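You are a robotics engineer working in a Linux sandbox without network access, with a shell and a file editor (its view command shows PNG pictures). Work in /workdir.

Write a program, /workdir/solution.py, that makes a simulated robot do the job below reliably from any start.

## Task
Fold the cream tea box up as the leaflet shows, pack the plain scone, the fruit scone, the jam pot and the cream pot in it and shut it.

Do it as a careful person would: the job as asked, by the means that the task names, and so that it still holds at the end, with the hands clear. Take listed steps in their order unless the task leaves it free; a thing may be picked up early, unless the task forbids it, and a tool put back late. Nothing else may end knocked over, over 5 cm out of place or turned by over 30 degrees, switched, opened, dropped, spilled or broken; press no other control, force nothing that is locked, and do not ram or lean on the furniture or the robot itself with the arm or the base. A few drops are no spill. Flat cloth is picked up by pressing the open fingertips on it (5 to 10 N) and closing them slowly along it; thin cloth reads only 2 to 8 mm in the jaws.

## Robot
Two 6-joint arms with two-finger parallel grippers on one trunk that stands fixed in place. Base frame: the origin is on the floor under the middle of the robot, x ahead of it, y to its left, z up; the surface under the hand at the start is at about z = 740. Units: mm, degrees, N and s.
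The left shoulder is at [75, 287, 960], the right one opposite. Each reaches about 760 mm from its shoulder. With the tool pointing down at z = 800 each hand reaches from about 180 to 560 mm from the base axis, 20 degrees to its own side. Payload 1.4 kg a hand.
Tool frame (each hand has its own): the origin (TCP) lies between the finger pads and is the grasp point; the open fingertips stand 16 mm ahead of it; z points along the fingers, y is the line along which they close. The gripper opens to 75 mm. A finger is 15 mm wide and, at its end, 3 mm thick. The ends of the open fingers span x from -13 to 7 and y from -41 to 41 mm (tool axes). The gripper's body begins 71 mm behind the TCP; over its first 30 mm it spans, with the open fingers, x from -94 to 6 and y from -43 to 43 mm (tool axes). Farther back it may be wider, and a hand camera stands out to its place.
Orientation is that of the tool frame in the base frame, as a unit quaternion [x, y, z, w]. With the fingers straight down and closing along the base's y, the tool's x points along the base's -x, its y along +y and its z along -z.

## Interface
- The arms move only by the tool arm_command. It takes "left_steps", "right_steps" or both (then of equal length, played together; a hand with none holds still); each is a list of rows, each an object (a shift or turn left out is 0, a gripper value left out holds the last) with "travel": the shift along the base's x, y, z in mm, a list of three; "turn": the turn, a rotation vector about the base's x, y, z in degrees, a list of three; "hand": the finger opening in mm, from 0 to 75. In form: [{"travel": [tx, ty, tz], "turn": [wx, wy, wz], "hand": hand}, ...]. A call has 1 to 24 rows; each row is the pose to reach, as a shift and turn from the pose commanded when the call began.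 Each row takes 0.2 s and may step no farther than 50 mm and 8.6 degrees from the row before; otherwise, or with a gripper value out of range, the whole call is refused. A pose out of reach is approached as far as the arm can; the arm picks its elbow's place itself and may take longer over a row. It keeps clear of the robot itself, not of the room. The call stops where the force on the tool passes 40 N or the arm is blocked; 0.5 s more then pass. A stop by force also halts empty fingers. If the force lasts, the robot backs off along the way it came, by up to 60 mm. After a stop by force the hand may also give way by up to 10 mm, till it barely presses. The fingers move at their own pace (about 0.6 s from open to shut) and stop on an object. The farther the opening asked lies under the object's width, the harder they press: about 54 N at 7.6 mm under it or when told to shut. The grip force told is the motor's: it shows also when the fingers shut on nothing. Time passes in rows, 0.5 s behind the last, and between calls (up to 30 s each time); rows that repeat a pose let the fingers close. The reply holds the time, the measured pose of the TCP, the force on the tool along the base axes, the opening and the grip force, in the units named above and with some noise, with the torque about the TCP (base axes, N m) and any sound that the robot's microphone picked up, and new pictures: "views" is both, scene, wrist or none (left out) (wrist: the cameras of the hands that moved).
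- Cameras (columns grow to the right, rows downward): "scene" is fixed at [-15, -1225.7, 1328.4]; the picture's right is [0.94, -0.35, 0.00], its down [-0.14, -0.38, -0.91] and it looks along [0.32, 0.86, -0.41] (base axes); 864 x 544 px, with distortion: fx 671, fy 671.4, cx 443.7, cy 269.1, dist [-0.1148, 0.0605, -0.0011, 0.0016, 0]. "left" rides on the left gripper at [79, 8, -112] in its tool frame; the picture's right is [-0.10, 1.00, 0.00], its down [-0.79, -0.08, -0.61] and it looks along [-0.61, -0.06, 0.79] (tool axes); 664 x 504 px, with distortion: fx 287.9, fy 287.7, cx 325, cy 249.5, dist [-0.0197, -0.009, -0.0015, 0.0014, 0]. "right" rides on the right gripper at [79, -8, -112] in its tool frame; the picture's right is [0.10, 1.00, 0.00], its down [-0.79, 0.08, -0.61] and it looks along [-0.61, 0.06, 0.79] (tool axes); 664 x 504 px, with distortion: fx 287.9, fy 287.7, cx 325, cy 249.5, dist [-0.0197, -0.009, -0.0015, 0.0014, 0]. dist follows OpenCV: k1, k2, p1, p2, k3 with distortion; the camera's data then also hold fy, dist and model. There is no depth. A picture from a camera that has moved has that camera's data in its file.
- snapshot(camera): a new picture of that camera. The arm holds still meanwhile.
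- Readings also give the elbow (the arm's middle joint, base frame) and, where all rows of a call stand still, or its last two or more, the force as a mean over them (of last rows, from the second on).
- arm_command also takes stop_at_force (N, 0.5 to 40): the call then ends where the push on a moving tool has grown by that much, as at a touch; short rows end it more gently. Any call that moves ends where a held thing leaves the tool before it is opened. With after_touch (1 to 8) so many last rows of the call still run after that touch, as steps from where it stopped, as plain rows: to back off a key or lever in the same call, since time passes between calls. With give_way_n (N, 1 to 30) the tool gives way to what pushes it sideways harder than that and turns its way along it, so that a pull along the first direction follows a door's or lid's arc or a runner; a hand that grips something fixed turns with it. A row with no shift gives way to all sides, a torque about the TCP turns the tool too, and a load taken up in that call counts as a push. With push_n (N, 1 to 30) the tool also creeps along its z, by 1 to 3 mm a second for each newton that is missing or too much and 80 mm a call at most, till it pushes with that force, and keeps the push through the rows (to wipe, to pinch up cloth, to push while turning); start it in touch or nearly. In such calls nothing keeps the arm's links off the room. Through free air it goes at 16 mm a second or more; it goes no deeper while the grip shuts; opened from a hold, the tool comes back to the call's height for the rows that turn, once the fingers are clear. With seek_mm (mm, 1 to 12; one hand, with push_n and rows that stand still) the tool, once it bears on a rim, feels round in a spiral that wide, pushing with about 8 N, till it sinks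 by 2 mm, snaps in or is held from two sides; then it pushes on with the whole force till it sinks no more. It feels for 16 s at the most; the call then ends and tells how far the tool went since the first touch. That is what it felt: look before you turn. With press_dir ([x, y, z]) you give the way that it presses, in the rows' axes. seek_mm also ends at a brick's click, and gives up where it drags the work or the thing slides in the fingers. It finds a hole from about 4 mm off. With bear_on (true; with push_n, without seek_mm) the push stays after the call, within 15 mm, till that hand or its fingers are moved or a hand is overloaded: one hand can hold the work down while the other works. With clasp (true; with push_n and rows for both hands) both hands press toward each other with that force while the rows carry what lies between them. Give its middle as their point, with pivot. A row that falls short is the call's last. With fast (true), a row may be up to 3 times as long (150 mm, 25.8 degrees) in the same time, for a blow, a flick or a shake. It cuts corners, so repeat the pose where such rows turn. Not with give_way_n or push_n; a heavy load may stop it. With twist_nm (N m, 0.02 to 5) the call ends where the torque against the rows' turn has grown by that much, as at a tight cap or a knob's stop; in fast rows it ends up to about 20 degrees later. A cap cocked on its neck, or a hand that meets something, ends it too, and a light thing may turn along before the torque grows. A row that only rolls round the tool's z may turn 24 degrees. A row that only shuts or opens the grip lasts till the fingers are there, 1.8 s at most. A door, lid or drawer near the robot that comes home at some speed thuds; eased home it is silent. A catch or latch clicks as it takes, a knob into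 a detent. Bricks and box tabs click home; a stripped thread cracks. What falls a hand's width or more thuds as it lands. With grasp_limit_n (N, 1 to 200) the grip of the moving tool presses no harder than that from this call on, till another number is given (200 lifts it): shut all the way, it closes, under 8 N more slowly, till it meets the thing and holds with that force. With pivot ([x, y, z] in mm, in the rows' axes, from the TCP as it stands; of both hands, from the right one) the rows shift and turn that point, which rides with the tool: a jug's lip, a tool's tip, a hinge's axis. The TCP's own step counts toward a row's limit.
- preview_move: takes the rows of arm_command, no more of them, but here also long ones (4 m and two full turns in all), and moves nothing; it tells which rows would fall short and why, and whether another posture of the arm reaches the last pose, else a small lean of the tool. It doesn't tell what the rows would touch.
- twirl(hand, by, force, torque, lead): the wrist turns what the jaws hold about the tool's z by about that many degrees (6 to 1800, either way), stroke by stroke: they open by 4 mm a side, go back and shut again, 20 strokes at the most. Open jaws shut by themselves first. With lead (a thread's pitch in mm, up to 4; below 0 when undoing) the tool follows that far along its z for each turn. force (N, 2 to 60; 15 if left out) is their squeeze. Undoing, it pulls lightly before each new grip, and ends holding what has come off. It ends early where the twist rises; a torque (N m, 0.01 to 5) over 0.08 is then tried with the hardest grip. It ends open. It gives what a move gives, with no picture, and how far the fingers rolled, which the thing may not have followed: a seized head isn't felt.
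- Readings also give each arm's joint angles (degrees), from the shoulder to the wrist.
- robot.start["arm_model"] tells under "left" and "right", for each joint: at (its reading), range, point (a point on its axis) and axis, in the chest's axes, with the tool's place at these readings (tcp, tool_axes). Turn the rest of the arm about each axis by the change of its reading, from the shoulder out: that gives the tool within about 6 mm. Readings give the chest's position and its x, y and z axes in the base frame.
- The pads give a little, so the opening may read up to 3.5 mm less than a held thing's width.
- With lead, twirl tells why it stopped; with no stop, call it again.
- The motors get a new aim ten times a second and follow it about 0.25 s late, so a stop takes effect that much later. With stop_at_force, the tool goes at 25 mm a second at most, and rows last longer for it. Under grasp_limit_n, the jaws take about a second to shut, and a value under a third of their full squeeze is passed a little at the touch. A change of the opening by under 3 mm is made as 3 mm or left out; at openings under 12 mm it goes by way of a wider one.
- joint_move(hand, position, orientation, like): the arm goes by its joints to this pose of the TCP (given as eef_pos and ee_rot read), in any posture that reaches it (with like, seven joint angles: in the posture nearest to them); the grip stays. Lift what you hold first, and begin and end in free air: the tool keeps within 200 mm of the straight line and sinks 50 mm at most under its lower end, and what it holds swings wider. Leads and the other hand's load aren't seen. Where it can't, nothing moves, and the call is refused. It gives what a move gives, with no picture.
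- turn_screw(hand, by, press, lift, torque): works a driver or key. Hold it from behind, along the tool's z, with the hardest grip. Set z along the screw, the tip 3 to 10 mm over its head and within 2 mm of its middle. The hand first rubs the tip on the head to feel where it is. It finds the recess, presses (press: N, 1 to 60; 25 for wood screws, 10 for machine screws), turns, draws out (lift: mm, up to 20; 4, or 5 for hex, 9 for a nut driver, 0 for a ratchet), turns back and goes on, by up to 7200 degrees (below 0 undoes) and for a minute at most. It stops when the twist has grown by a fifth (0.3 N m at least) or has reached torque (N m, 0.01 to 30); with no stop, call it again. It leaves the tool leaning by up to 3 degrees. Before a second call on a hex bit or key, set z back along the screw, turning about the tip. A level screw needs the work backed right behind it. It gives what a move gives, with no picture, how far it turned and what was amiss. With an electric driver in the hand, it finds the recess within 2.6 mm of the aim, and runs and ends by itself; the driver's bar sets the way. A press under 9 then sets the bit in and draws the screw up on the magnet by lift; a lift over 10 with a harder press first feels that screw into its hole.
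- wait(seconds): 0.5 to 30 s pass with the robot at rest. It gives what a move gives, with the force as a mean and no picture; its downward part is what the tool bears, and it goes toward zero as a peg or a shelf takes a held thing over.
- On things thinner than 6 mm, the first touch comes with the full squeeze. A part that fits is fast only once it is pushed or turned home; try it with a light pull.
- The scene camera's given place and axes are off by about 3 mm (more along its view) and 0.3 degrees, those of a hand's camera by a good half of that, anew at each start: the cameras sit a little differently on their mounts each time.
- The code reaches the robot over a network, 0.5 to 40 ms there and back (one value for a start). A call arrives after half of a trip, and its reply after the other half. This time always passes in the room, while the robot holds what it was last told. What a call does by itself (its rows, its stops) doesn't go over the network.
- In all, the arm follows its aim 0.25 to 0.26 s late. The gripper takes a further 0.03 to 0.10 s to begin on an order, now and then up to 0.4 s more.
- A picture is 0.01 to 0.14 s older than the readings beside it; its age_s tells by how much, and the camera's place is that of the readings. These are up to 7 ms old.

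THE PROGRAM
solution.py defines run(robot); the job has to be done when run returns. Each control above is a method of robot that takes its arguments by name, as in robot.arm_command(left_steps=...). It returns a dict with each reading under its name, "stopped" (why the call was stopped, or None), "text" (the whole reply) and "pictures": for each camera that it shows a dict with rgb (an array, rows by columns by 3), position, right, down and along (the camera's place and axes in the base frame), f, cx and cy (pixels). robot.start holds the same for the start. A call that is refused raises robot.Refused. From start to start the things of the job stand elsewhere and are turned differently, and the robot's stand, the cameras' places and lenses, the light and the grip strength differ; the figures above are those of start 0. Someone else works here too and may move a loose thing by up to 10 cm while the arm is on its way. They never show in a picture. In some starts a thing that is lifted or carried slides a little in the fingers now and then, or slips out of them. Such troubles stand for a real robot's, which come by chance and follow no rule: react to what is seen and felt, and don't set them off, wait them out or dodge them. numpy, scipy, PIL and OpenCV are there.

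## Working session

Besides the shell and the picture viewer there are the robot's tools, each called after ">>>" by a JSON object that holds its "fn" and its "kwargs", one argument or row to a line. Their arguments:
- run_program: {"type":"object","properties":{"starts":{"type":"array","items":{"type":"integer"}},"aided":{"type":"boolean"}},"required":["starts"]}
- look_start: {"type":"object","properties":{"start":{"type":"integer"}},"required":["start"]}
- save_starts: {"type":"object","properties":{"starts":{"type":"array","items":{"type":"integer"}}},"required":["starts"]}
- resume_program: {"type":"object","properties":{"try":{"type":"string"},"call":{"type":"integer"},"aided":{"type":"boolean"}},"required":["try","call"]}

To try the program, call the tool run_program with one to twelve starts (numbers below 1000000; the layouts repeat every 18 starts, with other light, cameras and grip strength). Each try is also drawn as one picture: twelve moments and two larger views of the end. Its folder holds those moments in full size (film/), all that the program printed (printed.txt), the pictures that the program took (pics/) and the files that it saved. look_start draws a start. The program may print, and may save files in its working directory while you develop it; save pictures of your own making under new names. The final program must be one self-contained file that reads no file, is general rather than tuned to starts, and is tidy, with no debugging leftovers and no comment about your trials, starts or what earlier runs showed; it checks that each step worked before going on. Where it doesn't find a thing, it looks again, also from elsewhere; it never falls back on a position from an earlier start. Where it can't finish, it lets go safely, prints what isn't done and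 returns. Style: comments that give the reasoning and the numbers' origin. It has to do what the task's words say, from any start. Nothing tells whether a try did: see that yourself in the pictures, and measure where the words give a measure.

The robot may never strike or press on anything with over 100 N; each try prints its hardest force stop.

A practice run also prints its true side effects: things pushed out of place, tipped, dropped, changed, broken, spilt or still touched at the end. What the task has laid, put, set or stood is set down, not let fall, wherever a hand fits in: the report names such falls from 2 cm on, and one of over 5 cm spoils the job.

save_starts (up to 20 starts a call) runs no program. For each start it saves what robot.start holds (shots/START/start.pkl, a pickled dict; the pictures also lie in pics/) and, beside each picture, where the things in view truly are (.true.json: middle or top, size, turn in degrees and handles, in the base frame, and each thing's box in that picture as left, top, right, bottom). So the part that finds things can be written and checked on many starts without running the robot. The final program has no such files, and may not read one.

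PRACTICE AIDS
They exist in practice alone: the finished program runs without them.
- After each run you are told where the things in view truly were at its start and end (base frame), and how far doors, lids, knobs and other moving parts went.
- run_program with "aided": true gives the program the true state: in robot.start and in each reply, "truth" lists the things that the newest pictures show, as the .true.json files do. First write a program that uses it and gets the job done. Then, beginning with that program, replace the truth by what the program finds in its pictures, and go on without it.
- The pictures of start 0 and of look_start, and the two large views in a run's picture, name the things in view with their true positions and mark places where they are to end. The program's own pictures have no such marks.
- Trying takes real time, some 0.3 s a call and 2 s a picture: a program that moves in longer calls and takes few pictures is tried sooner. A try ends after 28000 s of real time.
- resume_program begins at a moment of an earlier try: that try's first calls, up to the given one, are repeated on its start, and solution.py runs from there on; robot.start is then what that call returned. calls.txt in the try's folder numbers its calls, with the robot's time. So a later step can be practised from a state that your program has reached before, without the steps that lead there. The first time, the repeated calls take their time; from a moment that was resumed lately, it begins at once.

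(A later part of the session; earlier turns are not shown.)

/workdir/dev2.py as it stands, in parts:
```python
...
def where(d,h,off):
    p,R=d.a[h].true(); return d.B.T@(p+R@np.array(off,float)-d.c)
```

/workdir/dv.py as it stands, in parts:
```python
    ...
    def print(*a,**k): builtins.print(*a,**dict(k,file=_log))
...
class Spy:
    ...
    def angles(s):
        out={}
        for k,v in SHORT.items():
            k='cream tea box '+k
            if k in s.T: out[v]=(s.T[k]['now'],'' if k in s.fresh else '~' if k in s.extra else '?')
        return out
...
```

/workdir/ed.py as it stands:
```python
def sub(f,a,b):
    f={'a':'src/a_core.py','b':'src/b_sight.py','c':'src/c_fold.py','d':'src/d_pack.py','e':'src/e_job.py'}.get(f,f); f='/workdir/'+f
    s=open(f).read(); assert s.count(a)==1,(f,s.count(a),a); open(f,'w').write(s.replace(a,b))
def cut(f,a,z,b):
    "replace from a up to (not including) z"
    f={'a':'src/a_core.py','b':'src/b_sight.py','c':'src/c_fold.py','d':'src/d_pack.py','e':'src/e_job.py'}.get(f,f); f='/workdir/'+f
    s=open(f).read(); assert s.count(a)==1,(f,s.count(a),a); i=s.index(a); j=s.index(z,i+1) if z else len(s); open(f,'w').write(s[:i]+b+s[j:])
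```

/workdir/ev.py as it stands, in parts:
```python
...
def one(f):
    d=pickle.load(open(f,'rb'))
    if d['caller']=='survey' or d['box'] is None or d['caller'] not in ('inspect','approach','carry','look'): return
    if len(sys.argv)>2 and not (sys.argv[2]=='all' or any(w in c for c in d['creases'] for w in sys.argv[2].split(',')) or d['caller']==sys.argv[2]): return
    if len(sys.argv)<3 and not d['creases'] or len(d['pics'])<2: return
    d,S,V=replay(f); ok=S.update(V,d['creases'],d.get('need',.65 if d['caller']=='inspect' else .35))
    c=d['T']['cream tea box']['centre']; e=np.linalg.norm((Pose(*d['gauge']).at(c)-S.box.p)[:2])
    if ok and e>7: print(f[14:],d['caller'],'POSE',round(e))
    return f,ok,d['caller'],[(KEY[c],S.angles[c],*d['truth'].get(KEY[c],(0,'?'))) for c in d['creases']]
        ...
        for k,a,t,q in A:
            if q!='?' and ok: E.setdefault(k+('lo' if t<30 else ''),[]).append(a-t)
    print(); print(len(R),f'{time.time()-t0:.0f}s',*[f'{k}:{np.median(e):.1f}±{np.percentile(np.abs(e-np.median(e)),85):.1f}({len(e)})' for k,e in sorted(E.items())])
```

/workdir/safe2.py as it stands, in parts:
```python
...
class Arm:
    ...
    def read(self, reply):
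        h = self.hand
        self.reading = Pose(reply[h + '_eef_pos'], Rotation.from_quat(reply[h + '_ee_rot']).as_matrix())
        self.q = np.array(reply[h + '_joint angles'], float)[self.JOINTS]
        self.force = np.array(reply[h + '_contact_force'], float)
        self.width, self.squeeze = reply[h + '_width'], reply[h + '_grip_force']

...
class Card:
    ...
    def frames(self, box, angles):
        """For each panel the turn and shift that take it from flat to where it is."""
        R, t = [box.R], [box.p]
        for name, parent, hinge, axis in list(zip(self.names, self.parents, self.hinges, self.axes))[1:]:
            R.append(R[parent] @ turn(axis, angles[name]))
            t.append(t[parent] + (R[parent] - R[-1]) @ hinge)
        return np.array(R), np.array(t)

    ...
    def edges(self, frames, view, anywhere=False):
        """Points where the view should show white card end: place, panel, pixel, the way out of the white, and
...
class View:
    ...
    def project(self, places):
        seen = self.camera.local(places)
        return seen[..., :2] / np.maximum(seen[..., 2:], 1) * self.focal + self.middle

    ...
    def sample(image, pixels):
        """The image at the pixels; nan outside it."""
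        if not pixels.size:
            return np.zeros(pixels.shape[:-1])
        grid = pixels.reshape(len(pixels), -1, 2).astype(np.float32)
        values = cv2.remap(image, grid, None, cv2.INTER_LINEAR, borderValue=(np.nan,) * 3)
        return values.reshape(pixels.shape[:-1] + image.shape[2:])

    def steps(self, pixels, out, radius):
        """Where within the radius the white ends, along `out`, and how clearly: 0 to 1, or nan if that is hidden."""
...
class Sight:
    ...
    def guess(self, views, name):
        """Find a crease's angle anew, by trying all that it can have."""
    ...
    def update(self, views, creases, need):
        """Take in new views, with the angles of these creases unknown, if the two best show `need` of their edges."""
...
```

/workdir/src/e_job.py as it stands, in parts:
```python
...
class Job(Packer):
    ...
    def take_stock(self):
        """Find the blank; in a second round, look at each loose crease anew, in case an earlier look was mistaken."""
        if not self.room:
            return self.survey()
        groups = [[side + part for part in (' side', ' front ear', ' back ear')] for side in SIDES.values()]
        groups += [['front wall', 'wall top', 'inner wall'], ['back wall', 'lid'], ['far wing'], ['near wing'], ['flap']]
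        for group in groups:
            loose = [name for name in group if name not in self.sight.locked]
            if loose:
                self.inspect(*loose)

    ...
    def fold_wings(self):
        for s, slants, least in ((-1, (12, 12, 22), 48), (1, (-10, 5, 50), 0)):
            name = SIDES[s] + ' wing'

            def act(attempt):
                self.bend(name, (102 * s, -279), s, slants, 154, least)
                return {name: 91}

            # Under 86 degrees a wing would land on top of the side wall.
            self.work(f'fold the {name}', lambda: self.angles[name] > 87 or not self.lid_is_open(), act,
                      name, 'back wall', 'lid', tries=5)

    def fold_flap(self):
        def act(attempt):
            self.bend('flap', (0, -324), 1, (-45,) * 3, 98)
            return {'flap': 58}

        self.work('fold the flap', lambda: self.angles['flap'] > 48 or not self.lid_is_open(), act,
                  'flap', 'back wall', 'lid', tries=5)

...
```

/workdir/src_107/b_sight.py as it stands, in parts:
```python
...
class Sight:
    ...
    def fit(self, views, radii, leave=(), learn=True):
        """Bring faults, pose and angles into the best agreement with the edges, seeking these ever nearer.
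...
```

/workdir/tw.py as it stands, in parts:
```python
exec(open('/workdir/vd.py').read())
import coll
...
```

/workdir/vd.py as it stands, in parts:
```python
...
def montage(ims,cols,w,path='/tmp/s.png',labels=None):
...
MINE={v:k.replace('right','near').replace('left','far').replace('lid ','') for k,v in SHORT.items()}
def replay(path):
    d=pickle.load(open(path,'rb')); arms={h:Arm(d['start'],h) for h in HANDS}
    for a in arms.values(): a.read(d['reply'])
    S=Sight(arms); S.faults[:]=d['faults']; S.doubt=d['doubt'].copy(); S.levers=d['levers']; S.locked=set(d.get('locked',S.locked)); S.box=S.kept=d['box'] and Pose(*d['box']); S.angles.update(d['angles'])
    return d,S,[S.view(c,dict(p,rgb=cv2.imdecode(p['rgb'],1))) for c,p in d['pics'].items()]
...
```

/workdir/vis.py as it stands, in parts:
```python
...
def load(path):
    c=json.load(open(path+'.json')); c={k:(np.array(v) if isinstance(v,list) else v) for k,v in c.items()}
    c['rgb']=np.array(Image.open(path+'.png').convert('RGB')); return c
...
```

View /tmp/s.png

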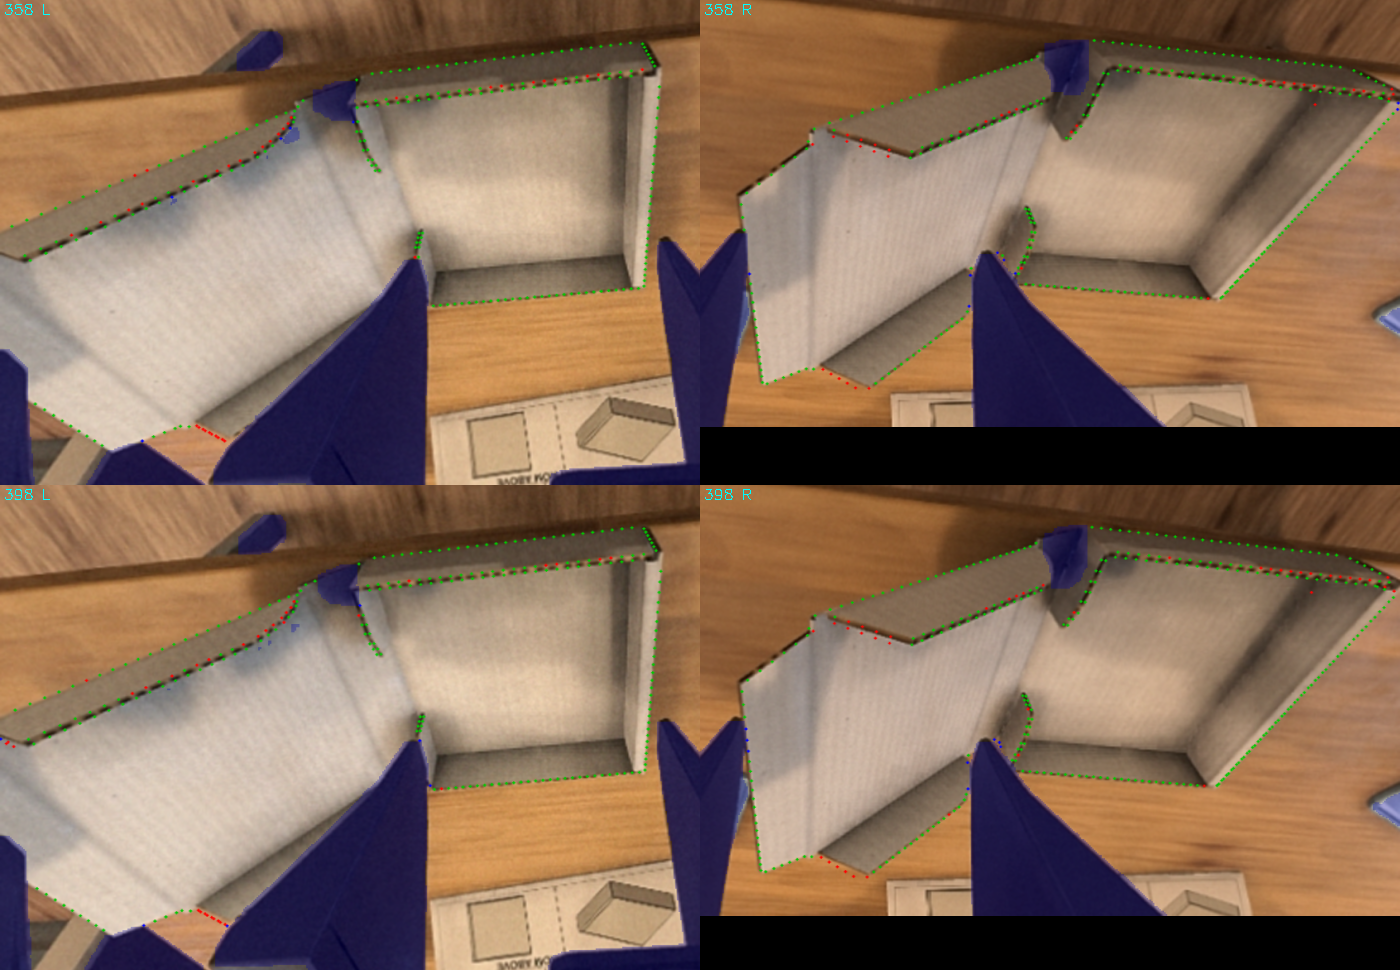

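```bash
cd /workdir && cat src/b_sight.py
```

```text
# ---------------------------------------------------------------- the card

def mirrored(half):
    return [half[0]] + [(-x, y) for x, y in half] + half[:0:-1]


# Each panel's parent and its outline as the blank lies flat, the crease to the parent first. The box frame lies on
# the table under the middle of the base, with y toward the front wall. "Far" is its +x side, away from the robot.
PANELS = {'base': (None, mirrored([(84, -89), (84, 89)])),
          'front wall': ('base', mirrored([(85.2, 89), (85.2, 132)])),
          'wall top': ('front wall', mirrored([(81.5, 132), (81.5, 138.7)])),
          'inner wall': ('wall top', mirrored([(81.5, 138.7), (78, 178.4)])),
          'back wall': ('base', mirrored([(84, -89), (84, -132.2)])),
          'lid': ('back wall', mirrored([(79.5, -132.2), (79.5, -300.2)])),
          'flap': ('lid', mirrored([(75, -300.2), (63, -334.3)]))}
SIDES = {1: 'far', -1: 'near'}
for s, side in SIDES.items():
    for name, parent, outline in (
            (' side', side + ' side', [(84, 85.6), (84, -85.6), (127, -85.6), (127, 85.6)]),
            (' front ear', side + ' side', [(125, 85.6), (86.4, 85.6), (86.4, 139.8), (116, 139.8), (125, 122)]),
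            (' back ear', side + ' side', [(125, -85.6), (86.4, -85.6), (86.4, -135.6), (116, -135.6), (125, -118)]),
            (' wing', 'lid', [(79.5, -295), (79.5, -136.3), (92, -143.5), (104, -158), (113, -177), (113, -282.5)]),
            (' tab', 'inner wall', [(29, 178.4), (63, 178.4), (63, 181.2), (29, 181.2)])):
        PANELS[side + name] = ('base' if name == ' side' else parent, [(s * x, y) for x, y in outline])


class Card:
    """The blank as slabs on hinges. Their faces are white, and their cut edges as brown as the table."""

    def __init__(self):
        self.names = list(PANELS)
        self.parents = [parent and self.names.index(parent) for parent, _ in PANELS.values()]
        outlines = [np.c_[outline, np.full(len(outline), CARD / 2)] for _, outline in PANELS.values()]
        self.hinges = np.array([(o[0] + o[1]) / 2 for o in outlines])
        self.axes = np.array([unit(o[1] - o[0]) * np.sign(np.cross(o[1] - o[0], o[2] - o[0])[2]) for o in outlines])
        self.carries = np.eye(len(outlines), dtype=bool)      # [panel, crease]: the crease swings the panel
        planes, marks = [], []
        for i, outline in enumerate(outlines):
            if i:
                self.carries[i] |= self.carries[self.parents[i]]
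            creases = [j for j, name in enumerate(self.names) if j == i or self.parents[j] == i and 'tab' not in name]
            faces = [(*Z, CARD, True), (*-Z, 0, True)]
            for a, b in zip(outline, np.roll(outline, -1, 0)):
                along, length = unit(b - a), np.linalg.norm(b - a)
                out = np.cross(along, Z) * np.sign(np.cross(along, Z) @ (a - outline.mean(0)))
                folded = any(abs(self.axes[j] @ out) + abs((self.hinges[j] - a) @ out) < 0.1 for j in creases)
                faces.append((*out, out @ a, folded))
                marks += [(*(a + along * d + Z * z), *along, i)
                          for d in np.arange(length % 6 / 2 + 3, length - 2, 6) for z in (-CARD / 2, CARD / 2)]
            planes.append(faces + faces[:1] * (8 - len(faces)))
        self.planes, self.marks = np.array(planes, float), np.array(marks)

    def unmoved(self, creases):
        """Which panels none of these creases swings."""
        return ~self.carries[:, [self.names.index(name) for name in creases]].any(1)

    def reach(self, crease):
        """How far from a crease the card that it swings extends."""
        i = self.names.index(crease)
        marks = self.marks[~self.unmoved([crease])[self.marks[:, 6].astype(int)], :3]
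        return np.linalg.norm(np.cross(marks - self.hinges[i], self.axes[i]), axis=1).max()

    def points(self, frames, column=0):
        """The marks along all edges where they now are; with column 3, the edges' directions there."""
        panel = self.marks[:, 6].astype(int)
        turned = np.einsum('nij,nj->ni', frames[0][panel], self.marks[:, column:column + 3])
        return turned if column else turned + frames[1][panel]

    def frames(self, box, angles):
        """For each panel the turn and shift that take it from flat to where it is."""
        R, t = [box.R], [box.p]
        for name, parent, hinge, axis in list(zip(self.names, self.parents, self.hinges, self.axes))[1:]:
            R.append(R[parent] @ turn(axis, angles[name]))
            t.append(t[parent] + (R[parent] - R[-1]) @ hinge)
        return np.array(R), np.array(t)

    def cast(self, frames, origin, rays):
        """How far along each ray it meets the card (inf: never), whether the card is white there, and whether it
        is sure to look so: the outside of a raised panel may take the colour of the table, which lights it."""
        normals = np.einsum('pij,pfj->pfi', frames[0], self.planes[..., :3])
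        room = self.planes[..., 3] + np.einsum('pfi,pi->pf', normals, frames[1] - origin)
        rate = (normals.reshape(-1, 3) @ rays.T + 1e-9).astype(np.float32).reshape(*room.shape, -1)
        reach = room[..., None].astype(np.float32) / rate
        entry = np.where(rate < 0, reach, 0)
        near = entry.max(1)
        near[near >= np.where(rate > 0, reach, np.inf).min(1)] = np.inf
        panel, each = near.argmin(0), np.arange(len(rays))
        depth, face = near[panel, each], entry[panel, :, each].argmax(1)
        return depth, np.isfinite(depth) & (self.planes[panel, face, 4] > 0), (face != 1) | (normals[panel, 1, 2] > 0.5)

    def edges(self, frames, view, anywhere=False):
        """Points where the view should show white card end: place, panel, pixel, the way out of the white, and
        whether the edge is sure to show."""
        panel = self.marks[:, 6].astype(int)
        place, along = self.points(frames), self.points(frames, 3)
        pixel = view.project(place)
        out = (view.project(place + along) - pixel) @ [[0, 1], [-1, 0]]
        out /= np.linalg.norm(out, axis=1)[:, None] + 1e-9
        depth = view.camera.local(place)[:, 2]
        k = np.flatnonzero((np.isfinite(view.sample(view.white, pixel)) | anywhere) & (depth > 30))

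        def beside(pixels):
            return self.cast(frames, view.camera.p, view.rays(pixel[k] + pixels * out[k]))

        (near, white, _), (far, also, _) = beside(0.3), beside(-0.3)
        out[k[white]] *= -1
        k = k[(white != also) & (np.minimum(near, far) > depth[k] - 4)]
        # Blur swallows a strip of white or of brown that is much under two pixels wide.
        _, white, sure = beside(-2)
        wide = white & ~beside(1.3)[1]
        return (*(values[k[wide]] for values in (place, panel, pixel, out)), sure[wide])


# ---------------------------------------------------------------- pictures

# The food in the order of packing: the hand on its side, its top's radius and height, its place in the box and the
# squeeze that it gets. A scone dents from 7 N on, and jaws that catch it again after a slide overshoot by 3 N.
Food = collections.namedtuple('Food', 'hand radius height spot squeeze')
FOOD = {'plain scone': Food('left', 23, 26, (33, 33), 3.5), 'fruit scone': Food('left', 23, 26, (-33, 33), 3.5),
        'jam pot': Food('right', 20, 30, (33, -33), 12), 'cream pot': Food('right', 24, 28, (-33, -33), 12)}


def ramp(values, zero, one):
    return np.nan_to_num((values - zero) / (one - zero)).clip(0, 1)


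class View:
    """A picture without its distortion. `slope` tells how the robot's faults shift and turn its camera."""

    def __init__(self, picture, slope):
        self.focal, self.middle = vec(picture['f'], picture['fy']), vec(picture['cx'], picture['cy'])
        lens = np.r_[np.c_[np.diag(self.focal), self.middle], [Z]]
        self.rgb = cv2.undistort(np.asarray(picture['rgb'], np.float32), lens, vec(*picture['dist']))
        self.given = Pose(picture['position'], orthonormal(np.c_[picture['right'], picture['down'], picture['along']]))
        self.camera, self.slope = self.given, slope
        self.own = np.zeros(6)      # what is left over for this picture alone, chiefly play in the joints
        # Light and shade change the brightness tenfold but leave blue over red alone: about 0.47 on the wood,
        # 1.7 times that on the card and 3 times that on the trays.
        red, green, blue = np.moveaxis(cv2.GaussianBlur(self.rgb, (0, 0), 0.7) + 1, 2, 0)
        wooden = (blue < 0.62 * red) & (red > 90)
        wood, grain = ([np.median((c / red)[wooden]) for c in (blue, green)] if wooden.sum() > 5000 else (0.47, 0.74))
        self.tint, self.hue = blue / red / wood, green / red / grain
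        # The grippers are as grey as the card but far darker; thin dark lines are the card's own cut edges.
        dark = (red < np.where(self.tint > 1.2, 0.36, 0.27) * np.percentile(red, 90)).astype(np.uint8)
        self.dark = cv2.dilate(cv2.morphologyEx(dark, cv2.MORPH_OPEN, np.ones((7, 7))), np.ones((5, 5))) > 0
        self.white = np.where(self.dark | (self.tint > 2.3), np.nan, blue - 1.3 * wood * red).astype(np.float32)

    def aim(self, faults):
        twist = self.slope @ faults + self.own
        self.camera = Pose(self.given.p + twist[:3], from_rotvec(twist[3:]) @ self.given.R)

    def project(self, places):
        seen = self.camera.local(places)
        return seen[..., :2] / np.maximum(seen[..., 2:], 1) * self.focal + self.middle

    def rays(self, pixels):
        flat = (pixels - self.middle) / self.focal
        return np.concatenate([flat, np.ones_like(flat[..., :1])], -1) @ self.camera.R.T

    def ground(self, pixels, height):
        rays = self.rays(pixels)
        return self.camera.p + rays * (height - self.camera.p[2]) / rays[..., 2:]

    @staticmethod
    def sample(image, pixels):
        """The image at the pixels; nan outside it."""
        if not pixels.size:
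            return np.zeros(pixels.shape[:-1])
        grid = pixels.reshape(len(pixels), -1, 2).astype(np.float32)
        values = cv2.remap(image, grid, None, cv2.INTER_LINEAR, borderValue=(np.nan,) * 3)
        return values.reshape(pixels.shape[:-1] + image.shape[2:])

    def steps(self, pixels, out, radius):
        """Where within the radius the white ends, along `out`, and how clearly: 0 to 1, or nan if that is hidden."""
        offsets = np.arange(-radius - 2, radius + 2.1, 0.5)
        line = self.sample(self.white, pixels[:, None] + offsets[:, None] * out[:, None])
        inner, outer = line[:, :-6], line[:, 6:]
        clear = np.nan_to_num((inner > 0) * (inner - outer) / (np.abs(inner) + np.abs(outer) + 8))
        drop = np.nan_to_num(line[:, 1:-5] - line[:, 5:-1])
        best, each = (drop * clear.clip(0))[:, 1:-1].argmax(1) + 1, np.arange(len(line))
        a, b, c = (drop[each, best + k] for k in (-1, 0, 1))
        offset = offsets[3 + best] + np.clip(0.25 * (c - a) / np.maximum(2 * b - a - c, 1e-3), -0.5, 0.5)
        return offset, np.where(np.isnan(inner + outer)[:, len(offsets) // 2 - 3], np.nan, clear[each, best])

    def rates(self, places, out):
        """Pixels along `out` for each mm that a place moves, and for each mm and degree that the camera does."""
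        seen = self.camera.local(places)
        across = out * self.focal / seen[:, 2:]
        rate = np.c_[across, -(across * seen[:, :2]).sum(1) / seen[:, 2]] @ self.camera.R.T
        return rate, -np.c_[rate, np.radians(np.cross(places - self.camera.p, rate))]

    def food(self, name, top, taken=(), near=None):
        """Where that item's top, at that height, shows best, and how well from 0 to 1. Places that are `taken`
        don't count, nor those far from `near`."""
        grid = np.stack(np.meshgrid(np.arange(170, 770, 1.5), np.arange(-720, 720, 1.5), top, indexing='ij'), -1)[:, :, 0]
        pixels, radius = self.project(grid), FOOD[name].radius
        hue, tint, red = (self.sample(image, pixels) for image in (self.hue, self.tint, self.rgb[..., 0].copy()))

        def share(image, inner, outer, toward=(0, 0)):
            x, y = np.ogrid[-33:34:1.5, -33:34:1.5]
            r = np.hypot(x, y)
            ring = ramp(r, inner - 1.5, inner) * ramp(r, outer + 1.5, outer) * (x * toward[0] + y * toward[1] >= r * any(toward) / 2)
            return cv2.filter2D(image.astype(np.float32), -1, ring / ring.sum())

        # Against the wood, hue and tint are 0.82 and 0.66 on a crust.
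        if 'scone' in name:
            crust = ramp(hue, 0.94, 0.86) * ramp(hue, 0.6, 0.7) * ramp(tint, 1.1, 0.9)
            score = share(crust, 0, radius - 1) - share(crust, radius + 2, radius + 6)
            # Currants are specks under 0.8 times as bright as the crust around them.
            red = np.nan_to_num(red)
            currants = ramp(share(red < 0.8 * cv2.blur(red, (7, 7)), 0, radius - 5), 0.004, 0.02)
            score *= 0.8 + 0.2 * (currants if 'fruit' in name else 1 - currants)
        else:
            # Wood, white and the trays' blue lie on one line of hue over tint, and so do their blends in a blurred
            # picture. The cream's yellow rim lies 0.2 over that line, the jam's red one 0.4 under it.
            rim = np.nan_to_num((hue - 1 - 0.34 * (tint - 1)) / (-0.28 if 'jam' in name else 0.13)).clip(0, 1.5)
            around = [(share(rim, radius - 4, radius - 1.5, way) - share(rim, radius - 13, radius - 10, way)).clip(0, 1)
                      for way in ((1, 0), (0, 1), (-1, 0), (0, -1))]
            score = np.prod(around, 0) ** 0.25 * share(ramp(tint, 1.05, 1.35), 0, radius - 10)
            if 'jam' in name:
                # Nothing else on the table is red, so a pot that shows no ring is still worth a closer look.
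                score = np.maximum(score, 0.47 * np.tanh(6 * share(ramp(hue, 0.76, 0.66), 0, radius + 2)))
        for place in taken:
            score[np.linalg.norm(grid[..., :2] - place[:2], axis=2) < 30] = 0
        if near is not None:
            score[np.linalg.norm(grid - near, axis=2) > 45] = 0
        best = grid[np.unravel_index(score.argmax(), score.shape)]
        weight = (score - 0.85 * score.max()).clip(1e-9) * (np.linalg.norm(grid - best, axis=2) < 10)
        return np.tensordot(weight, grid, 2) / weight.sum(), score.max()

    def fingertip(self, guess):
        """The pixel of the fingertip that points up the picture near the guess, or None."""
        grid = guess + np.stack(np.meshgrid(np.arange(-16, 16, 0.25), np.arange(-12, 22, 0.25)), -1)
        red = self.sample(self.rgb, grid)[..., 0]
        finger, behind = np.percentile(red, 12), np.median(red[:40])
        count, labels = cv2.connectedComponents((red < (finger + behind) / 2).astype(np.uint8))
        rows, columns = np.nonzero(labels == np.bincount(labels[-1], minlength=count + 1)[1:].argmax() + 1)
        if behind < 2.2 * finger or not len(rows) or rows.min() == 0:
            return None
        # The tip is 3 mm, some 6 pixels, wide: its top 3 pixels cover about 18.
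        top = rows < rows.min() + 12
        return grid[0, 0] + vec(columns[top].mean(), rows[top].mean()) / 4 if 10 < top.sum() / 16 < 26 else None


class Sight:
    """Keeps the box's pose, its creases' angles and the robot's faults in step with the pictures."""

    SLOTS = {'left': slice(0, 22), 'right': slice(22, 44), 'scene': slice(44, 50)}
    FINGERTIP = vec(4.5, 39.55, 16)    # what a hand's camera sees as the end of an open finger

    def __init__(self, arms):
        self.arms, self.card, self.levers = arms, Card(), {}
        self.box = self.kept = None     # the pose being worked out, and the one that the last look ended with
        self.angles = dict.fromkeys(self.card.names[1:], 0.0)
        self.locked = {'far tab', 'near tab'}   # creases that cannot move
        self.faults = np.r_[Arm.USUAL, Arm.USUAL, np.zeros(6)]
        # Covariance of the faults and of the box's x, y and yaw.
        self.doubt = np.diag(np.r_[Arm.SPREAD, Arm.SPREAD, [4] * 3, [0.3] * 3, 30, 30, 10] ** 2)
        for hand, arm in arms.items():
            arm.fault = self.faults[self.SLOTS[hand]]

    def view(self, camera, picture):
        view, arm = View(picture, np.zeros((6, len(self.faults)))), self.arms.get(camera)
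        if arm:
            # The camera's place is reckoned from the tool's, so that the two cannot drift apart.
            view.given.p = arm.reading.p - view.given.R @ self.levers.setdefault(camera, view.given.local(arm.reading.p))
        view.slope[:, self.SLOTS[camera]] = arm.camera_effects(view.given.p) if arm else np.eye(6)
        view.aim(self.faults)
        return view

    def mount(self, hand, view):
        """Learn from the open fingertips in its picture how a hand's camera sits. Tells whether both showed."""
        arm, mount = self.arms[hand], np.arange(len(self.faults))[self.SLOTS[hand]][-6:]
        view.camera = view.given
        tips = arm.reading.at([self.FINGERTIP * (1, k, 1) for k in (-1, 1)])
        guesses = view.project(tips)
        found = [view.fingertip(guess) for guess in guesses]
        seen = arm.width > 74 and all(pixel is not None for pixel in found)
        if seen:
            J = np.zeros((4, len(self.doubt)))
            J[:, mount] = view.rates(tips.repeat(2, 0), np.tile(np.eye(2), (2, 1)))[1] @ view.slope[:, mount]
            gain = self.doubt @ J.T @ np.linalg.inv(J @ self.doubt @ J.T + 0.5 ** 2 * np.eye(4))
            self.faults += gain[:-3] @ ((found - guesses).ravel() - J[:, :-3] @ self.faults)
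            self.doubt -= gain @ J @ self.doubt
        view.aim(self.faults)
        return seen

    def release(self, box):
        """Forget where the box was; it is now somewhere near this pose."""
        self.box = self.kept = box
        self.doubt[-3:], self.doubt[:, -3:] = 0, 0
        self.doubt[-3:, -3:] = np.diag(vec(30, 30, 10) ** 2)

    def align(self, view, shift, swing):
        """Shift and turn a view's camera, whose place is not yet known well, until it sees the box where it is."""
        box = self.search([view], self.box, shift, swing)[0]
        view.own += np.r_[self.box.at(box.local(view.camera.p)) - view.camera.p, 0, 0, self.box.yaw - box.yaw]
        view.aim(self.faults)

    def search(self, views, box, shift, swing, leave=()):
        """The pose within `shift` mm and `swing` degrees of the box that best puts card inside its outline and
        table outside, and the share of the outline where that holds."""
        counts = self.card.unmoved(leave)
        for margin, step, twist in ((8, 10, 3), (3, 2.5, 0.75)):
            frames = self.card.frames(box, self.angles)
            grid = np.arange(-shift, shift + 0.1, step)
            shifts = np.stack(np.meshgrid(grid, grid, 0), -1).reshape(-1, 3).astype(np.float32)
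            turns = np.arange(-swing, swing + 0.1, twist)
            score, count = np.zeros((len(turns), len(shifts))), 1
            for view in views:
                places, panel, _, out, _ = self.card.edges(frames, view, anywhere=True)
                out = margin * out @ view.camera.R[:, :2].T
                (_, white, _), (depth, *_) = (self.card.cast(frames, view.camera.p, places + k * out - view.camera.p)
                                              for k in (-1, 1))
                pairs = np.stack([places - out, places + out])[:, white & np.isinf(depth) & counts[panel]][:, ::2]
                colour = np.where(np.isnan(view.white), np.nan, np.log(view.tint.clip(1.05, 1.6)) / 0.42).astype(np.float32)
                for i, angle in enumerate(turns):
                    turned = box.p + (pairs - box.p) @ turn(Z, angle).T
                    inner, outer = (view.sample(colour, view.project(shifts[:, None] + p)) for p in turned)
                    score[i] += np.nansum(inner - outer, 1)
                count += pairs.shape[1]
            i, k = np.unravel_index(score.argmax(), score.shape)
            box, shift, swing = Pose(box.p + shifts[k], turn(Z, turns[i]) @ box.R), step, twist
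        return box, score.max() / count

    def scan(self, views, trials):
        """Of the trial angles, adopt those whose edges the views show best."""
        def score(trial):
            frames = self.card.frames(self.box, {**self.angles, **trial})
            total = 0
            for view in views:
                _, _, pixels, out, sure = self.card.edges(frames, view)
                offset, clear = view.steps(pixels, out, 2.5)
                merit = np.minimum(clear, 0.6) * (1 - (offset / 4) ** 2) - 0.25
                total += np.nansum(np.where(sure, merit, merit.clip(-0.05)))
            return total

        self.angles.update(max(trials, key=score))

    def fit(self, views, radii, leave=(), learn=True):
        """Bring faults, pose and angles into the best agreement with the edges, seeking these ever nearer.
        Panels swung by the creases in `leave` don't count. Gives the share of edges met in each view."""
        names, n = self.card.names, len(self.faults)
        first = n + 2 + len(names)
        # Unknowns: faults, box (x, y, yaw), angles, each view's own twist. A crease that was folded creeps.
        creep = [0.01 if name in self.locked else 0.5 if abs(self.angles[name]) < 3 else 3 for name in names[1:]]
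        prior = np.diag(np.r_[np.zeros(n), 0.3, 0.3, 0.1, creep, ([0.8] * 3 + [0.2] * 3) * len(views)] ** 2)
        prior[:n + 3, :n + 3] += self.doubt
        weight, faults = np.linalg.inv(prior), self.faults.copy()
        moved = np.r_[np.zeros(first), np.ravel([view.own for view in views])]
        moved[n:n + 3] = *(self.box.p - self.kept.p)[:2], to_rotvec(self.box.R @ self.kept.R.T)[2]
        counts = self.card.unmoved(leave)
        for radius in radii:
            R, t = frames = self.card.frames(self.box, self.angles)
            axes, hinges = np.einsum('pij,pj->pi', R, self.card.axes), np.einsum('pij,pj->pi', R, self.card.hinges) + t
            axes[0], hinges[0] = Z, self.box.p
            rows, misses, shares = [], [], []
            for i, view in enumerate(views):
                places, panel, pixels, out, sure = self.card.edges(frames, view)
                offset, clear = view.steps(pixels, out, radius)
                k = (clear > 0.3) & counts[panel]
                met = k & (np.abs(offset) < 1.2)
                shares.append(met.sum() / ((np.isfinite(clear) & counts[panel] & (sure | met)).sum() + 10))
                rate, twist = view.rates(places[k], out[k])
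                swing = np.einsum('npi,ni->np', np.cross(axes, places[k, None] - hinges), rate)
                J = np.zeros((k.sum(), len(moved)))
                J[:, :first] = np.c_[twist @ view.slope, rate[:, :2], np.radians(swing) * self.card.carries[panel[k]]]
                J[:, first + 6 * i:first + 6 * i + 6] = twist
                rows.append(J)
                misses.append(offset[k])
            J, miss, step = np.concatenate(rows), np.concatenate(misses), np.zeros(len(moved))
            scale = max(0.6, radius / 4)
            for _ in range(4):
                # Cauchy weights: an edge that belongs to something else pulls hardly at all.
                trust = 1 / (scale ** 2 + (miss - J @ step) ** 2) / 2
                normal = J.T @ (J * trust[:, None]) + weight
                step = np.linalg.solve(normal, J.T @ (trust * miss) - weight @ moved)
            moved += step
            self.box = Pose(self.box.p + (*step[n:n + 2], 0), turn(Z, step[n + 2]) @ self.box.R)
            for name, change in zip(names[1:], step[n + 3:first]):
                self.angles[name] = max(self.angles[name] + change, -60 if ' ear' in name else -4)
            for view, own in zip(views, moved[first:].reshape(-1, 6)):
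                view.own = own.copy()
                view.aim(faults + moved[:n])
        if learn:
            self.faults += moved[:n]
            self.kept, self.doubt = self.box, np.linalg.inv(normal)[:n + 3, :n + 3]
        else:
            for view in views:
                view.own += view.slope @ moved[:n]
        return shares

    def guess(self, views, name):
        """Find a crease's angle anew, by trying all that it can have."""
        low, high = (-60, 130) if ' ear' in name else (-6, 110)
        step = math.degrees(4 / self.card.reach(name))
        if name == 'lid':
            # The back wall bears the greater moment, so the lid's own crease is never folded much farther.
            self.scan(views, [{'back wall': wall, name: angle}
                              for wall in range(0, 95, 8) for angle in np.arange(low, wall + 12, 1.5 * step)])
        elif name == 'inner wall':
            # The wall's three creases are seen as one shape: unrolled, sprung back part of the way, or rolled in.
            shapes = (0, 0), (25, 10), (42, 10), (55, 10), (55, 25), (55, 40), (55, 55)
            self.scan(views, [{'front wall': wall, 'wall top': top, name: inner} for wall, (top, inner) in
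                              [*itertools.product(range(0, 95, 4), shapes), (89, (80, 99))]])
        else:
            self.scan(views, [{name: angle} for angle in np.arange(low, high, step)])

    def update(self, views, creases, need):
        """Take in new views, with the angles of these creases unknown, if the two best show `need` of their edges."""
        angles, kept, doubt = dict(self.angles), self.kept, self.doubt

        def reset():
            self.angles.update(angles)
            self.box, self.kept, self.doubt = kept, kept, doubt.copy()
            for view in views:
                view.own[:] = 0
                view.aim(self.faults)

        def trial(box=None):
            reset()
            if box:
                self.release(box)
            self.fit(views, (9, 6, 3), creases, learn=False)
            for name in creases:
                self.guess(views, name)
            return np.mean(sorted(self.fit(views, (4, 3, 2), learn=False))[-2:])

        share = trial()
        if share < 0.8:
            reset()
            moved = trial(self.search(views, kept, 120, 21, creases)[0])
            # A low camera hardly tells how far off the box is: one that was not touched is presumed to lie still.
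            touched = doubt[-1, -1] > 50
            share = moved if moved > (share if touched else max(share + 0.15, 0.55)) else trial()
        if share < need:
            reset()
            return False
        self.fit(views, (2, 2))
        return True


class Room:
    """The table seen from above: where its near edge runs and how much free space there is at each place."""

    CELL = 3
    XS, YS = np.arange(150, 720, CELL), np.arange(-630, 630, CELL)

    def __init__(self, sight, views):
        grid = np.stack(np.meshgrid(self.XS, self.YS, TABLE, indexing='ij'), -1)[:, :, 0]
        tints, rises = [], []
        for view in views:
            pixels = view.project(grid)
            tints.append(view.sample(np.where(view.dark, np.nan, view.tint).astype(np.float32), pixels))
            # The floor is wood too, but darker and duller than the table.
            red, _, blue = np.moveaxis(view.sample(view.rgb, pixels), 2, 0)
            glow = np.where(tints[-1] < 1.45, np.log(np.maximum(red - blue, 5)), np.nan)[:, np.abs(self.YS) < 450]
            rises.append(np.mean([np.roll(glow, -i, 0) - np.roll(glow, i, 0) for i in (1, 2, 3)], 0).clip(-0.5, 0.5))
        rises = np.concatenate(rises, 1)[3:np.searchsorted(self.XS, sight.box.p[0])]
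        rise = np.nansum(rises, 1) / (np.isfinite(rises).sum(1) + 60)
        # The grain gives steps of up to 0.07, the edge 0.25 or more. An edge out of view is too near to matter.
        self.edge = self.XS[rise.argmax() + 3] if rise.max() > 0.14 else 0
        above = sight.box.p + 5000 * Z
        blank = sight.card.cast(sight.card.frames(sight.box, sight.angles), above, (grid - above).reshape(-1, 3))[0]
        blank = cv2.dilate(np.isfinite(blank).reshape(grid.shape[:2]).astype(np.uint8), np.ones((3, 3)))
        # Whatever most views don't show as wood is in the way, unless it is the blank or lies off the table.
        taken = (np.ma.median(np.ma.masked_invalid(tints), 0).filled(0) > 1.33) & (blank == 0)
        taken[self.XS < self.edge] = False
        taken = cv2.morphologyEx(taken.astype(np.uint8), cv2.MORPH_OPEN, np.ones((5, 5)))
        taken = cv2.morphologyEx(taken, cv2.MORPH_CLOSE, np.ones((19, 19)))     # food may pass for wood
        inside, outside = (cv2.distanceTransform(mask, cv2.DIST_L2, 5) for mask in (taken, 1 - taken))
        self.free = self.CELL * (outside - inside)

    def clearance(self, places):
        cells = np.rint((places[:, :2] - (self.XS[0], self.YS[0])) / self.CELL).astype(int)
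        return self.free[tuple(cells.clip(0, np.array(self.free.shape) - 1).T)].min()
```

```bash
cd /workdir && cat > /tmp/o2.py <<'E'
exec(open('/workdir/vd.py').read())
ims=[];lab=[]
def rect(S,v,name,s,z):
    R,t=S.card.frames(S.box,S.angles); i=S.card.names.index(name)
    xs,ys=np.arange(70,125,.125),np.arange(-310,-255,.125)
    P=np.stack(np.meshgrid(s*xs,ys,z,indexing='ij'),-1)[:,:,0]
    im=np.nan_to_num(v.sample(v.rgb,v.project(P@R[i].T+t[i]))).clip(0,255).astype(np.uint8).copy()
    pts=np.array([((y+310)*8,(abs(x)-70)*8) for x,y in PANELS[name][1]]).astype(int); cv2.polylines(im,[pts],True,(255,0,0),1)
    for y in range(-310,-255,5): cv2.line(im,((y+310)*8,0),((y+310)*8,8 if y%10 else 16),(0,255,255),1)
    return im
for f,tr in (('113_start227/look_0358',1),('113_start229/look_0012',0),('113_start228/look_0023',0)):
    d,S,V=replay(f'/workdir/runs/{f}.pkl'); ok=S.update(V,d['creases'],.65)
    for k,(t,q) in d['truth'].items():
        if k in('RW','LW'): S.angles[MINE[k]]=t
    ims+=[rect(S,V[1],'near wing',-1,0 if tr else 2.7),rect(S,V[1],'far wing',1,2.7)]; lab+=[f+' near',f+' far']
montage([ims[i] for i in (0,2,4,1,3,5)],3,440,labels=[lab[i] for i in (0,2,4,1,3,5)])
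E
python3 /tmp/o2.py
```

```text
(no output)
```

View /tmp/s.png

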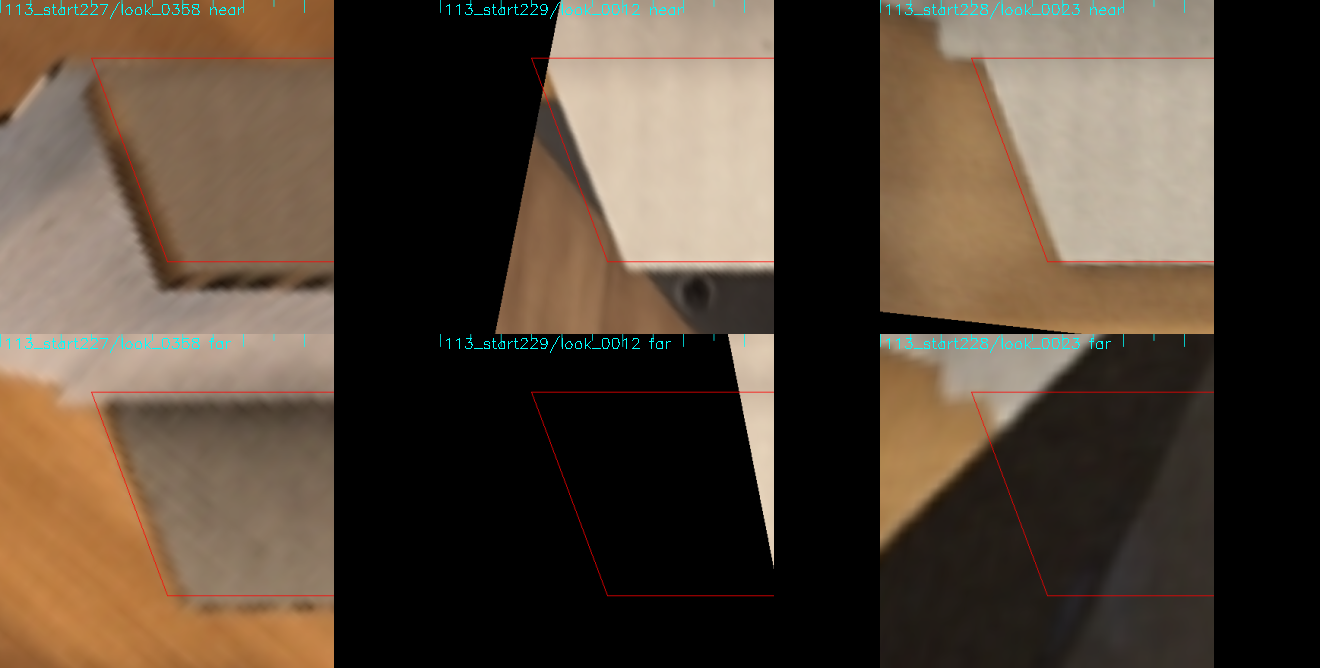

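```bash
cd /workdir && sed -i 's/E.setdefault(k+/E.setdefault(k+/' ev.py && python3 ev.py '113_* 112_*' wing,flap; python3 - <<'E'
exec(open('ed.py').read())
sub('b',"[(79.5, -295), (79.5, -136.3), (92, -143.5), (104, -158), (113, -177), (113, -282.5)]","[(79.5, -293), (79.5, -136.3), (92, -143.5), (104, -158), (113.6, -177), (113.6, -280)]")
E
python3 ev.py '113_* 112_*' wing,flap
```

```text
113/227/0358  LW=82/90 | 113/227/0378  LW=83/91 | 113/227/0398  LW=79/91 | 
24 52s BW:1.5±1.6(21) FL:-0.6±0.6(6) FLlo:0.5±0.0(1) LIDlo:-1.6±1.0(21) LW:-1.2±7.3(9) LWlo:1.0±0.0(1) RW:1.6±0.3(6) RWlo:-5.3±0.0(1)
113/227/0378  LW=72/91 | 
24 53s BW:1.0±1.2(21) FL:-0.4±0.8(6) FLlo:0.4±0.0(1) LIDlo:-0.8±1.0(21) LW:0.3±2.7(9) LWlo:0.3±0.0(1) RW:1.0±0.4(6) RWlo:-4.0±0.0(1)
```

```bash
cd /workdir && cat > /tmp/o3.py <<'E'
exec(open('/workdir/vd.py').read())
def score(S,views,trial):
    frames=S.card.frames(S.box,{**S.angles,**trial}); out_=[]
    for view in views:
        _,_,pixels,out,sure=S.card.edges(frames,view); offset,clear=view.steps(pixels,out,2.5)
        merit=np.minimum(clear,.6)*(1-(offset/4)**2)-.25; out_.append(np.nansum(np.where(sure,merit,merit.clip(-.05))))
    return out_
A=np.arange(0,111,7)
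print(A)
for f in sorted(glob.glob('/workdir/runs/113_*/look_*.pkl')):
    d=pickle.load(open(f,'rb'))
    if 'far wing' not in d['creases'] or '224' in f: continue
    d,S,V=replay(f); S.fit(V,(9,6,3),d['creases'],learn=False); a0=dict(S.angles)
    s=np.array([score(S,V,{'far wing':a}) for a in A]); s-=s[0]
    print(f[18:],[round(a0[k]) for k in('back wall','lid')],d['truth']['BW'],np.round(s.sum(1),1))
    S.guess(V,'lid'); s=np.array([score(S,V,{'far wing':a}) for a in A]); s-=s[0]
    print('    after lid',[round(S.angles[k]) for k in('back wall','lid')],np.round(s.sum(1),1))
    S.fit(V,(4,3,2),('far wing',),learn=False); s=np.array([score(S,V,{'far wing':a}) for a in A]); s-=s[0]
    print('    after fit',[round(S.angles[k]) for k in('back wall','lid')],np.round(s.sum(1),1))
E
python3 /tmp/o3.py
```

```text
[  0   7  14  21  28  35  42  49  56  63  70  77  84  91  98 105]
start225/look_0349.pkl [43, 1] (np.float64(41.5264543316691), '~') [ 0.  -2.1 -3.4 -2.8 -0.   4.   5.5  6.8  5.6  5.8  6.8  9.6 15.  18.4 11.4  2. ]
    after lid [40, 4] [ 0.  -2.6 -4.2 -3.8 -1.2  1.1  3.9  6.   6.8 10.1 10.7 11.5 15.  15.5  6.6 -1.2]
    after fit [43, 1] [ 0.  -1.8 -3.1 -2.6  0.4  4.4  5.8  6.3  5.5  4.5  6.1  7.9 13.7 18.9 12.6  3.1]
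start226/look_0325.pkl [43, 2] (np.float64(41.856299399620106), '~') [ 0.   0.2  0.6  0.9  2.8  5.1  6.1  6.2  5.6  3.8  4.2  7.4  8.8 10.  10.2  7.2]
    after lid [40, 6] [ 0.  -0.  -0.1  0.2  1.7  4.   4.8  5.6  5.5  4.2  4.6  7.4  9.1  9.9  8.8  5.5]
    after fit [43, 2] [ 0.  -0.2  0.2  0.2  2.3  4.5  5.4  5.5  5.4  3.7  3.8  6.8  8.1  9.8 10.1  7.4]
start227/look_0358.pkl [42, 2] (np.float64(41.00143830298487), '~') [ 0.  -0.4  0.1  0.8  4.6  7.4  9.8 11.9 11.8 15.2 15.3 14.6 15.9 15.   9.2  2.8]
    after lid [40, 4] [ 0.  -0.3 -0.2  0.3  4.3  6.9  9.4 11.2 11.1 15.  15.3 14.5 15.2 14.7  9.1  2.2]
    after fit [42, 2] [ 0.   0.1  0.3  0.7  4.3  7.7 10.  10.9 10.5 13.  13.2 13.1 14.9 15.5 10.9  4.4]
start227/look_0378.pkl [41, 3] (np.float64(41.8757247737847), '~') [ 0.   0.   0.3  0.6  3.2  6.1  9.5 12.3 12.3 17.3 18.9 16.1 15.8 13.8  8.7  1.8]
    after lid [40, 4] [ 0.   0.4  0.8  1.   4.2  6.8  9.9 12.2 12.1 16.4 17.8 15.9 16.1 15.3  9.5  2.6]
    after fit [42, 2] [ 0.   0.4  0.4  0.9  4.4  8.3 10.  10.9  9.4 10.6 11.6 12.4 14.7 16.6 13.   7. ]
start227/look_0398.pkl [41, 3] (np.float64(41.87407934950937), '~') [ 0.   0.2  0.6  1.1  3.6  6.3  9.5 11.8 11.7 16.7 17.5 15.4 15.7 14.5  9.   2.4]
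    after lid [40, 4] [ 0.   0.3  0.6  1.   3.   5.6  9.  11.6 12.1 16.9 18.3 15.9 15.7 14.2  8.5  2. ]
    after fit [42, 2] [ 0.   0.7  0.5  0.9  4.4  8.1  9.9 11.   9.6 11.4 11.7 12.6 14.1 16.1 12.3  6.3]
start227/look_0418.pkl [41, 3] (np.float64(40.99997763103589), '~') [ 0.   0.2  0.6  0.9  4.4  7.6 10.  11.4 10.8 14.3 15.1 14.4 15.4 16.2 10.5  3.3]
    after lid [40, 4] [ 0.  -0.1  0.6  0.7  3.7  6.   9.2 11.7 11.5 16.2 17.7 15.7 15.6 15.1  8.8  1.6]
    after fit [42, 2] [ 0.   0.4  0.3  0.9  4.1  8.1  9.6 10.3  8.7  9.8 10.4 12.1 14.2 16.  13.2  6.4]
start228/look_0312.pkl [44, 1] (np.float64(41.45411348781417), '~') [ 0.  -1.5 -1.6 -1.5 -0.6  1.5  3.1  3.2  3.3  2.8  3.   5.   7.9 12.1 11.6  5. ]
    after lid [48, -4] [ 0.  -1.1 -1.3 -1.   0.5  2.4  3.8  3.8  3.5  1.7  3.2  5.3  7.2 11.5 11.2  4.8]
    after fit [44, 1] [ 0.  -1.3 -1.7 -1.4 -0.6  1.3  2.7  3.5  3.5  3.2  3.4  4.4  8.  12.5 11.1  4.6]
start229/look_0302.pkl [42, 2] (41.1, '') [ 0.  -0.4 -0.4 -0.2  1.4  3.5  4.5  5.6  5.7  5.2  6.1  9.4  9.7 10.4  7.8  4.3]
    after lid [40, 6] [ 0.   0.2 -0.1  0.5  3.   4.   4.   3.6  2.7  0.7  0.7  5.2  8.1 10.7 10.2  7.5]
    after fit [43, 2] [ 0.  -0.  -0.3  0.5  2.6  4.7  4.9  4.7  3.7  1.4  1.6  6.2  8.3 10.6 10.   6.6]
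```

```bash
cd /workdir && python3 - <<'E'
exec(open('ed.py').read())
sub('e',"""                      name, 'back wall', 'lid', tries=5)""","""                      'back wall', 'lid', name, tries=5)""")
sub('e',"""                  'flap', 'back wall', 'lid', tries=5)""","""                  'back wall', 'lid', 'flap', tries=5)""")
s=open('ev.py').read()
s=s.replace("d,S,V=replay(f); ok=","d,S,V=replay(f); c=d['creases']\n    if len(c)==3 and c[1]=='back wall': d['creases']=c[1:]+c[:1]\n    ok=")
open('ev.py','w').write(s)
E
time python3 ev.py '113_start22[5-9] 107_start21[6-8]'; python3 - <<'E'
exec(open('/workdir/ed.py').read())
sub('b',"""            for name in creases:
                self.guess(views, name)
""","""            for i, name in enumerate(creases):
                self.guess(views, name)
                if name == 'lid':       # the wings and the flap are small, and can be told only on a well-placed lid
                    self.fit(views, (4, 3, 2), creases[i + 1:], learn=False)
""")
E
python3 ev.py '113_start22[5-9] 107_start21[6-8]' lid
```

```text
107/216/0547 FAIL inspect | 107/217/0524 FAIL inspect | 107/218/0588 FAIL inspect | 113/225/0509 FAIL inspect | 113/226/0500 FAIL inspect | 113/227/0251  WT=82/89 IW=99/90 | 113/227/0579 FAIL inspect | 113/228/0471 FAIL inspect | 113/229/0463 FAIL inspect | 
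155 221s BW:0.5±1.3(43) BWlo:-1.5±2.0(9) FL:-0.4±0.7(8) FLlo:-3.0±0.0(1) FW:0.8±0.4(9) FWlo:-0.3±0.2(8) IW:0.9±2.3(9) LBElo:2.1±1.4(17) LFE:1.1±0.1(8) LFElo:-0.2±0.2(9) LID:-1.6±1.1(8) LIDlo:-0.7±2.3(44) LS:0.6±0.2(7) LSlo:-1.4±0.1(2) LW:-1.1±1.9(14) LWlo:2.0±0.5(3) RBE:-0.0±0.2(8) RBElo:-1.0±0.9(16) RFE:0.9±0.1(8) RFElo:-0.4±0.6(16) RS:0.5±0.4(8) RSlo:1.1±0.1(8) RW:1.0±0.4(8) RWlo:-2.1±0.4(3) WT:1.0±3.5(9)
107/216/0547 FAIL inspect | 107/217/0524 FAIL inspect | 113/226/0500 FAIL inspect | 
60 177s BW:0.4±1.3(48) BWlo:-1.1±1.7(9) FL:-0.5±0.4(5) LID:-2.0±1.3(13) LIDlo:-0.7±1.5(44) LW:-0.2±1.8(8) RW:1.0±0.3(5)
real	3m41.829s
user	6m56.503s
sys	0m0.976s
```

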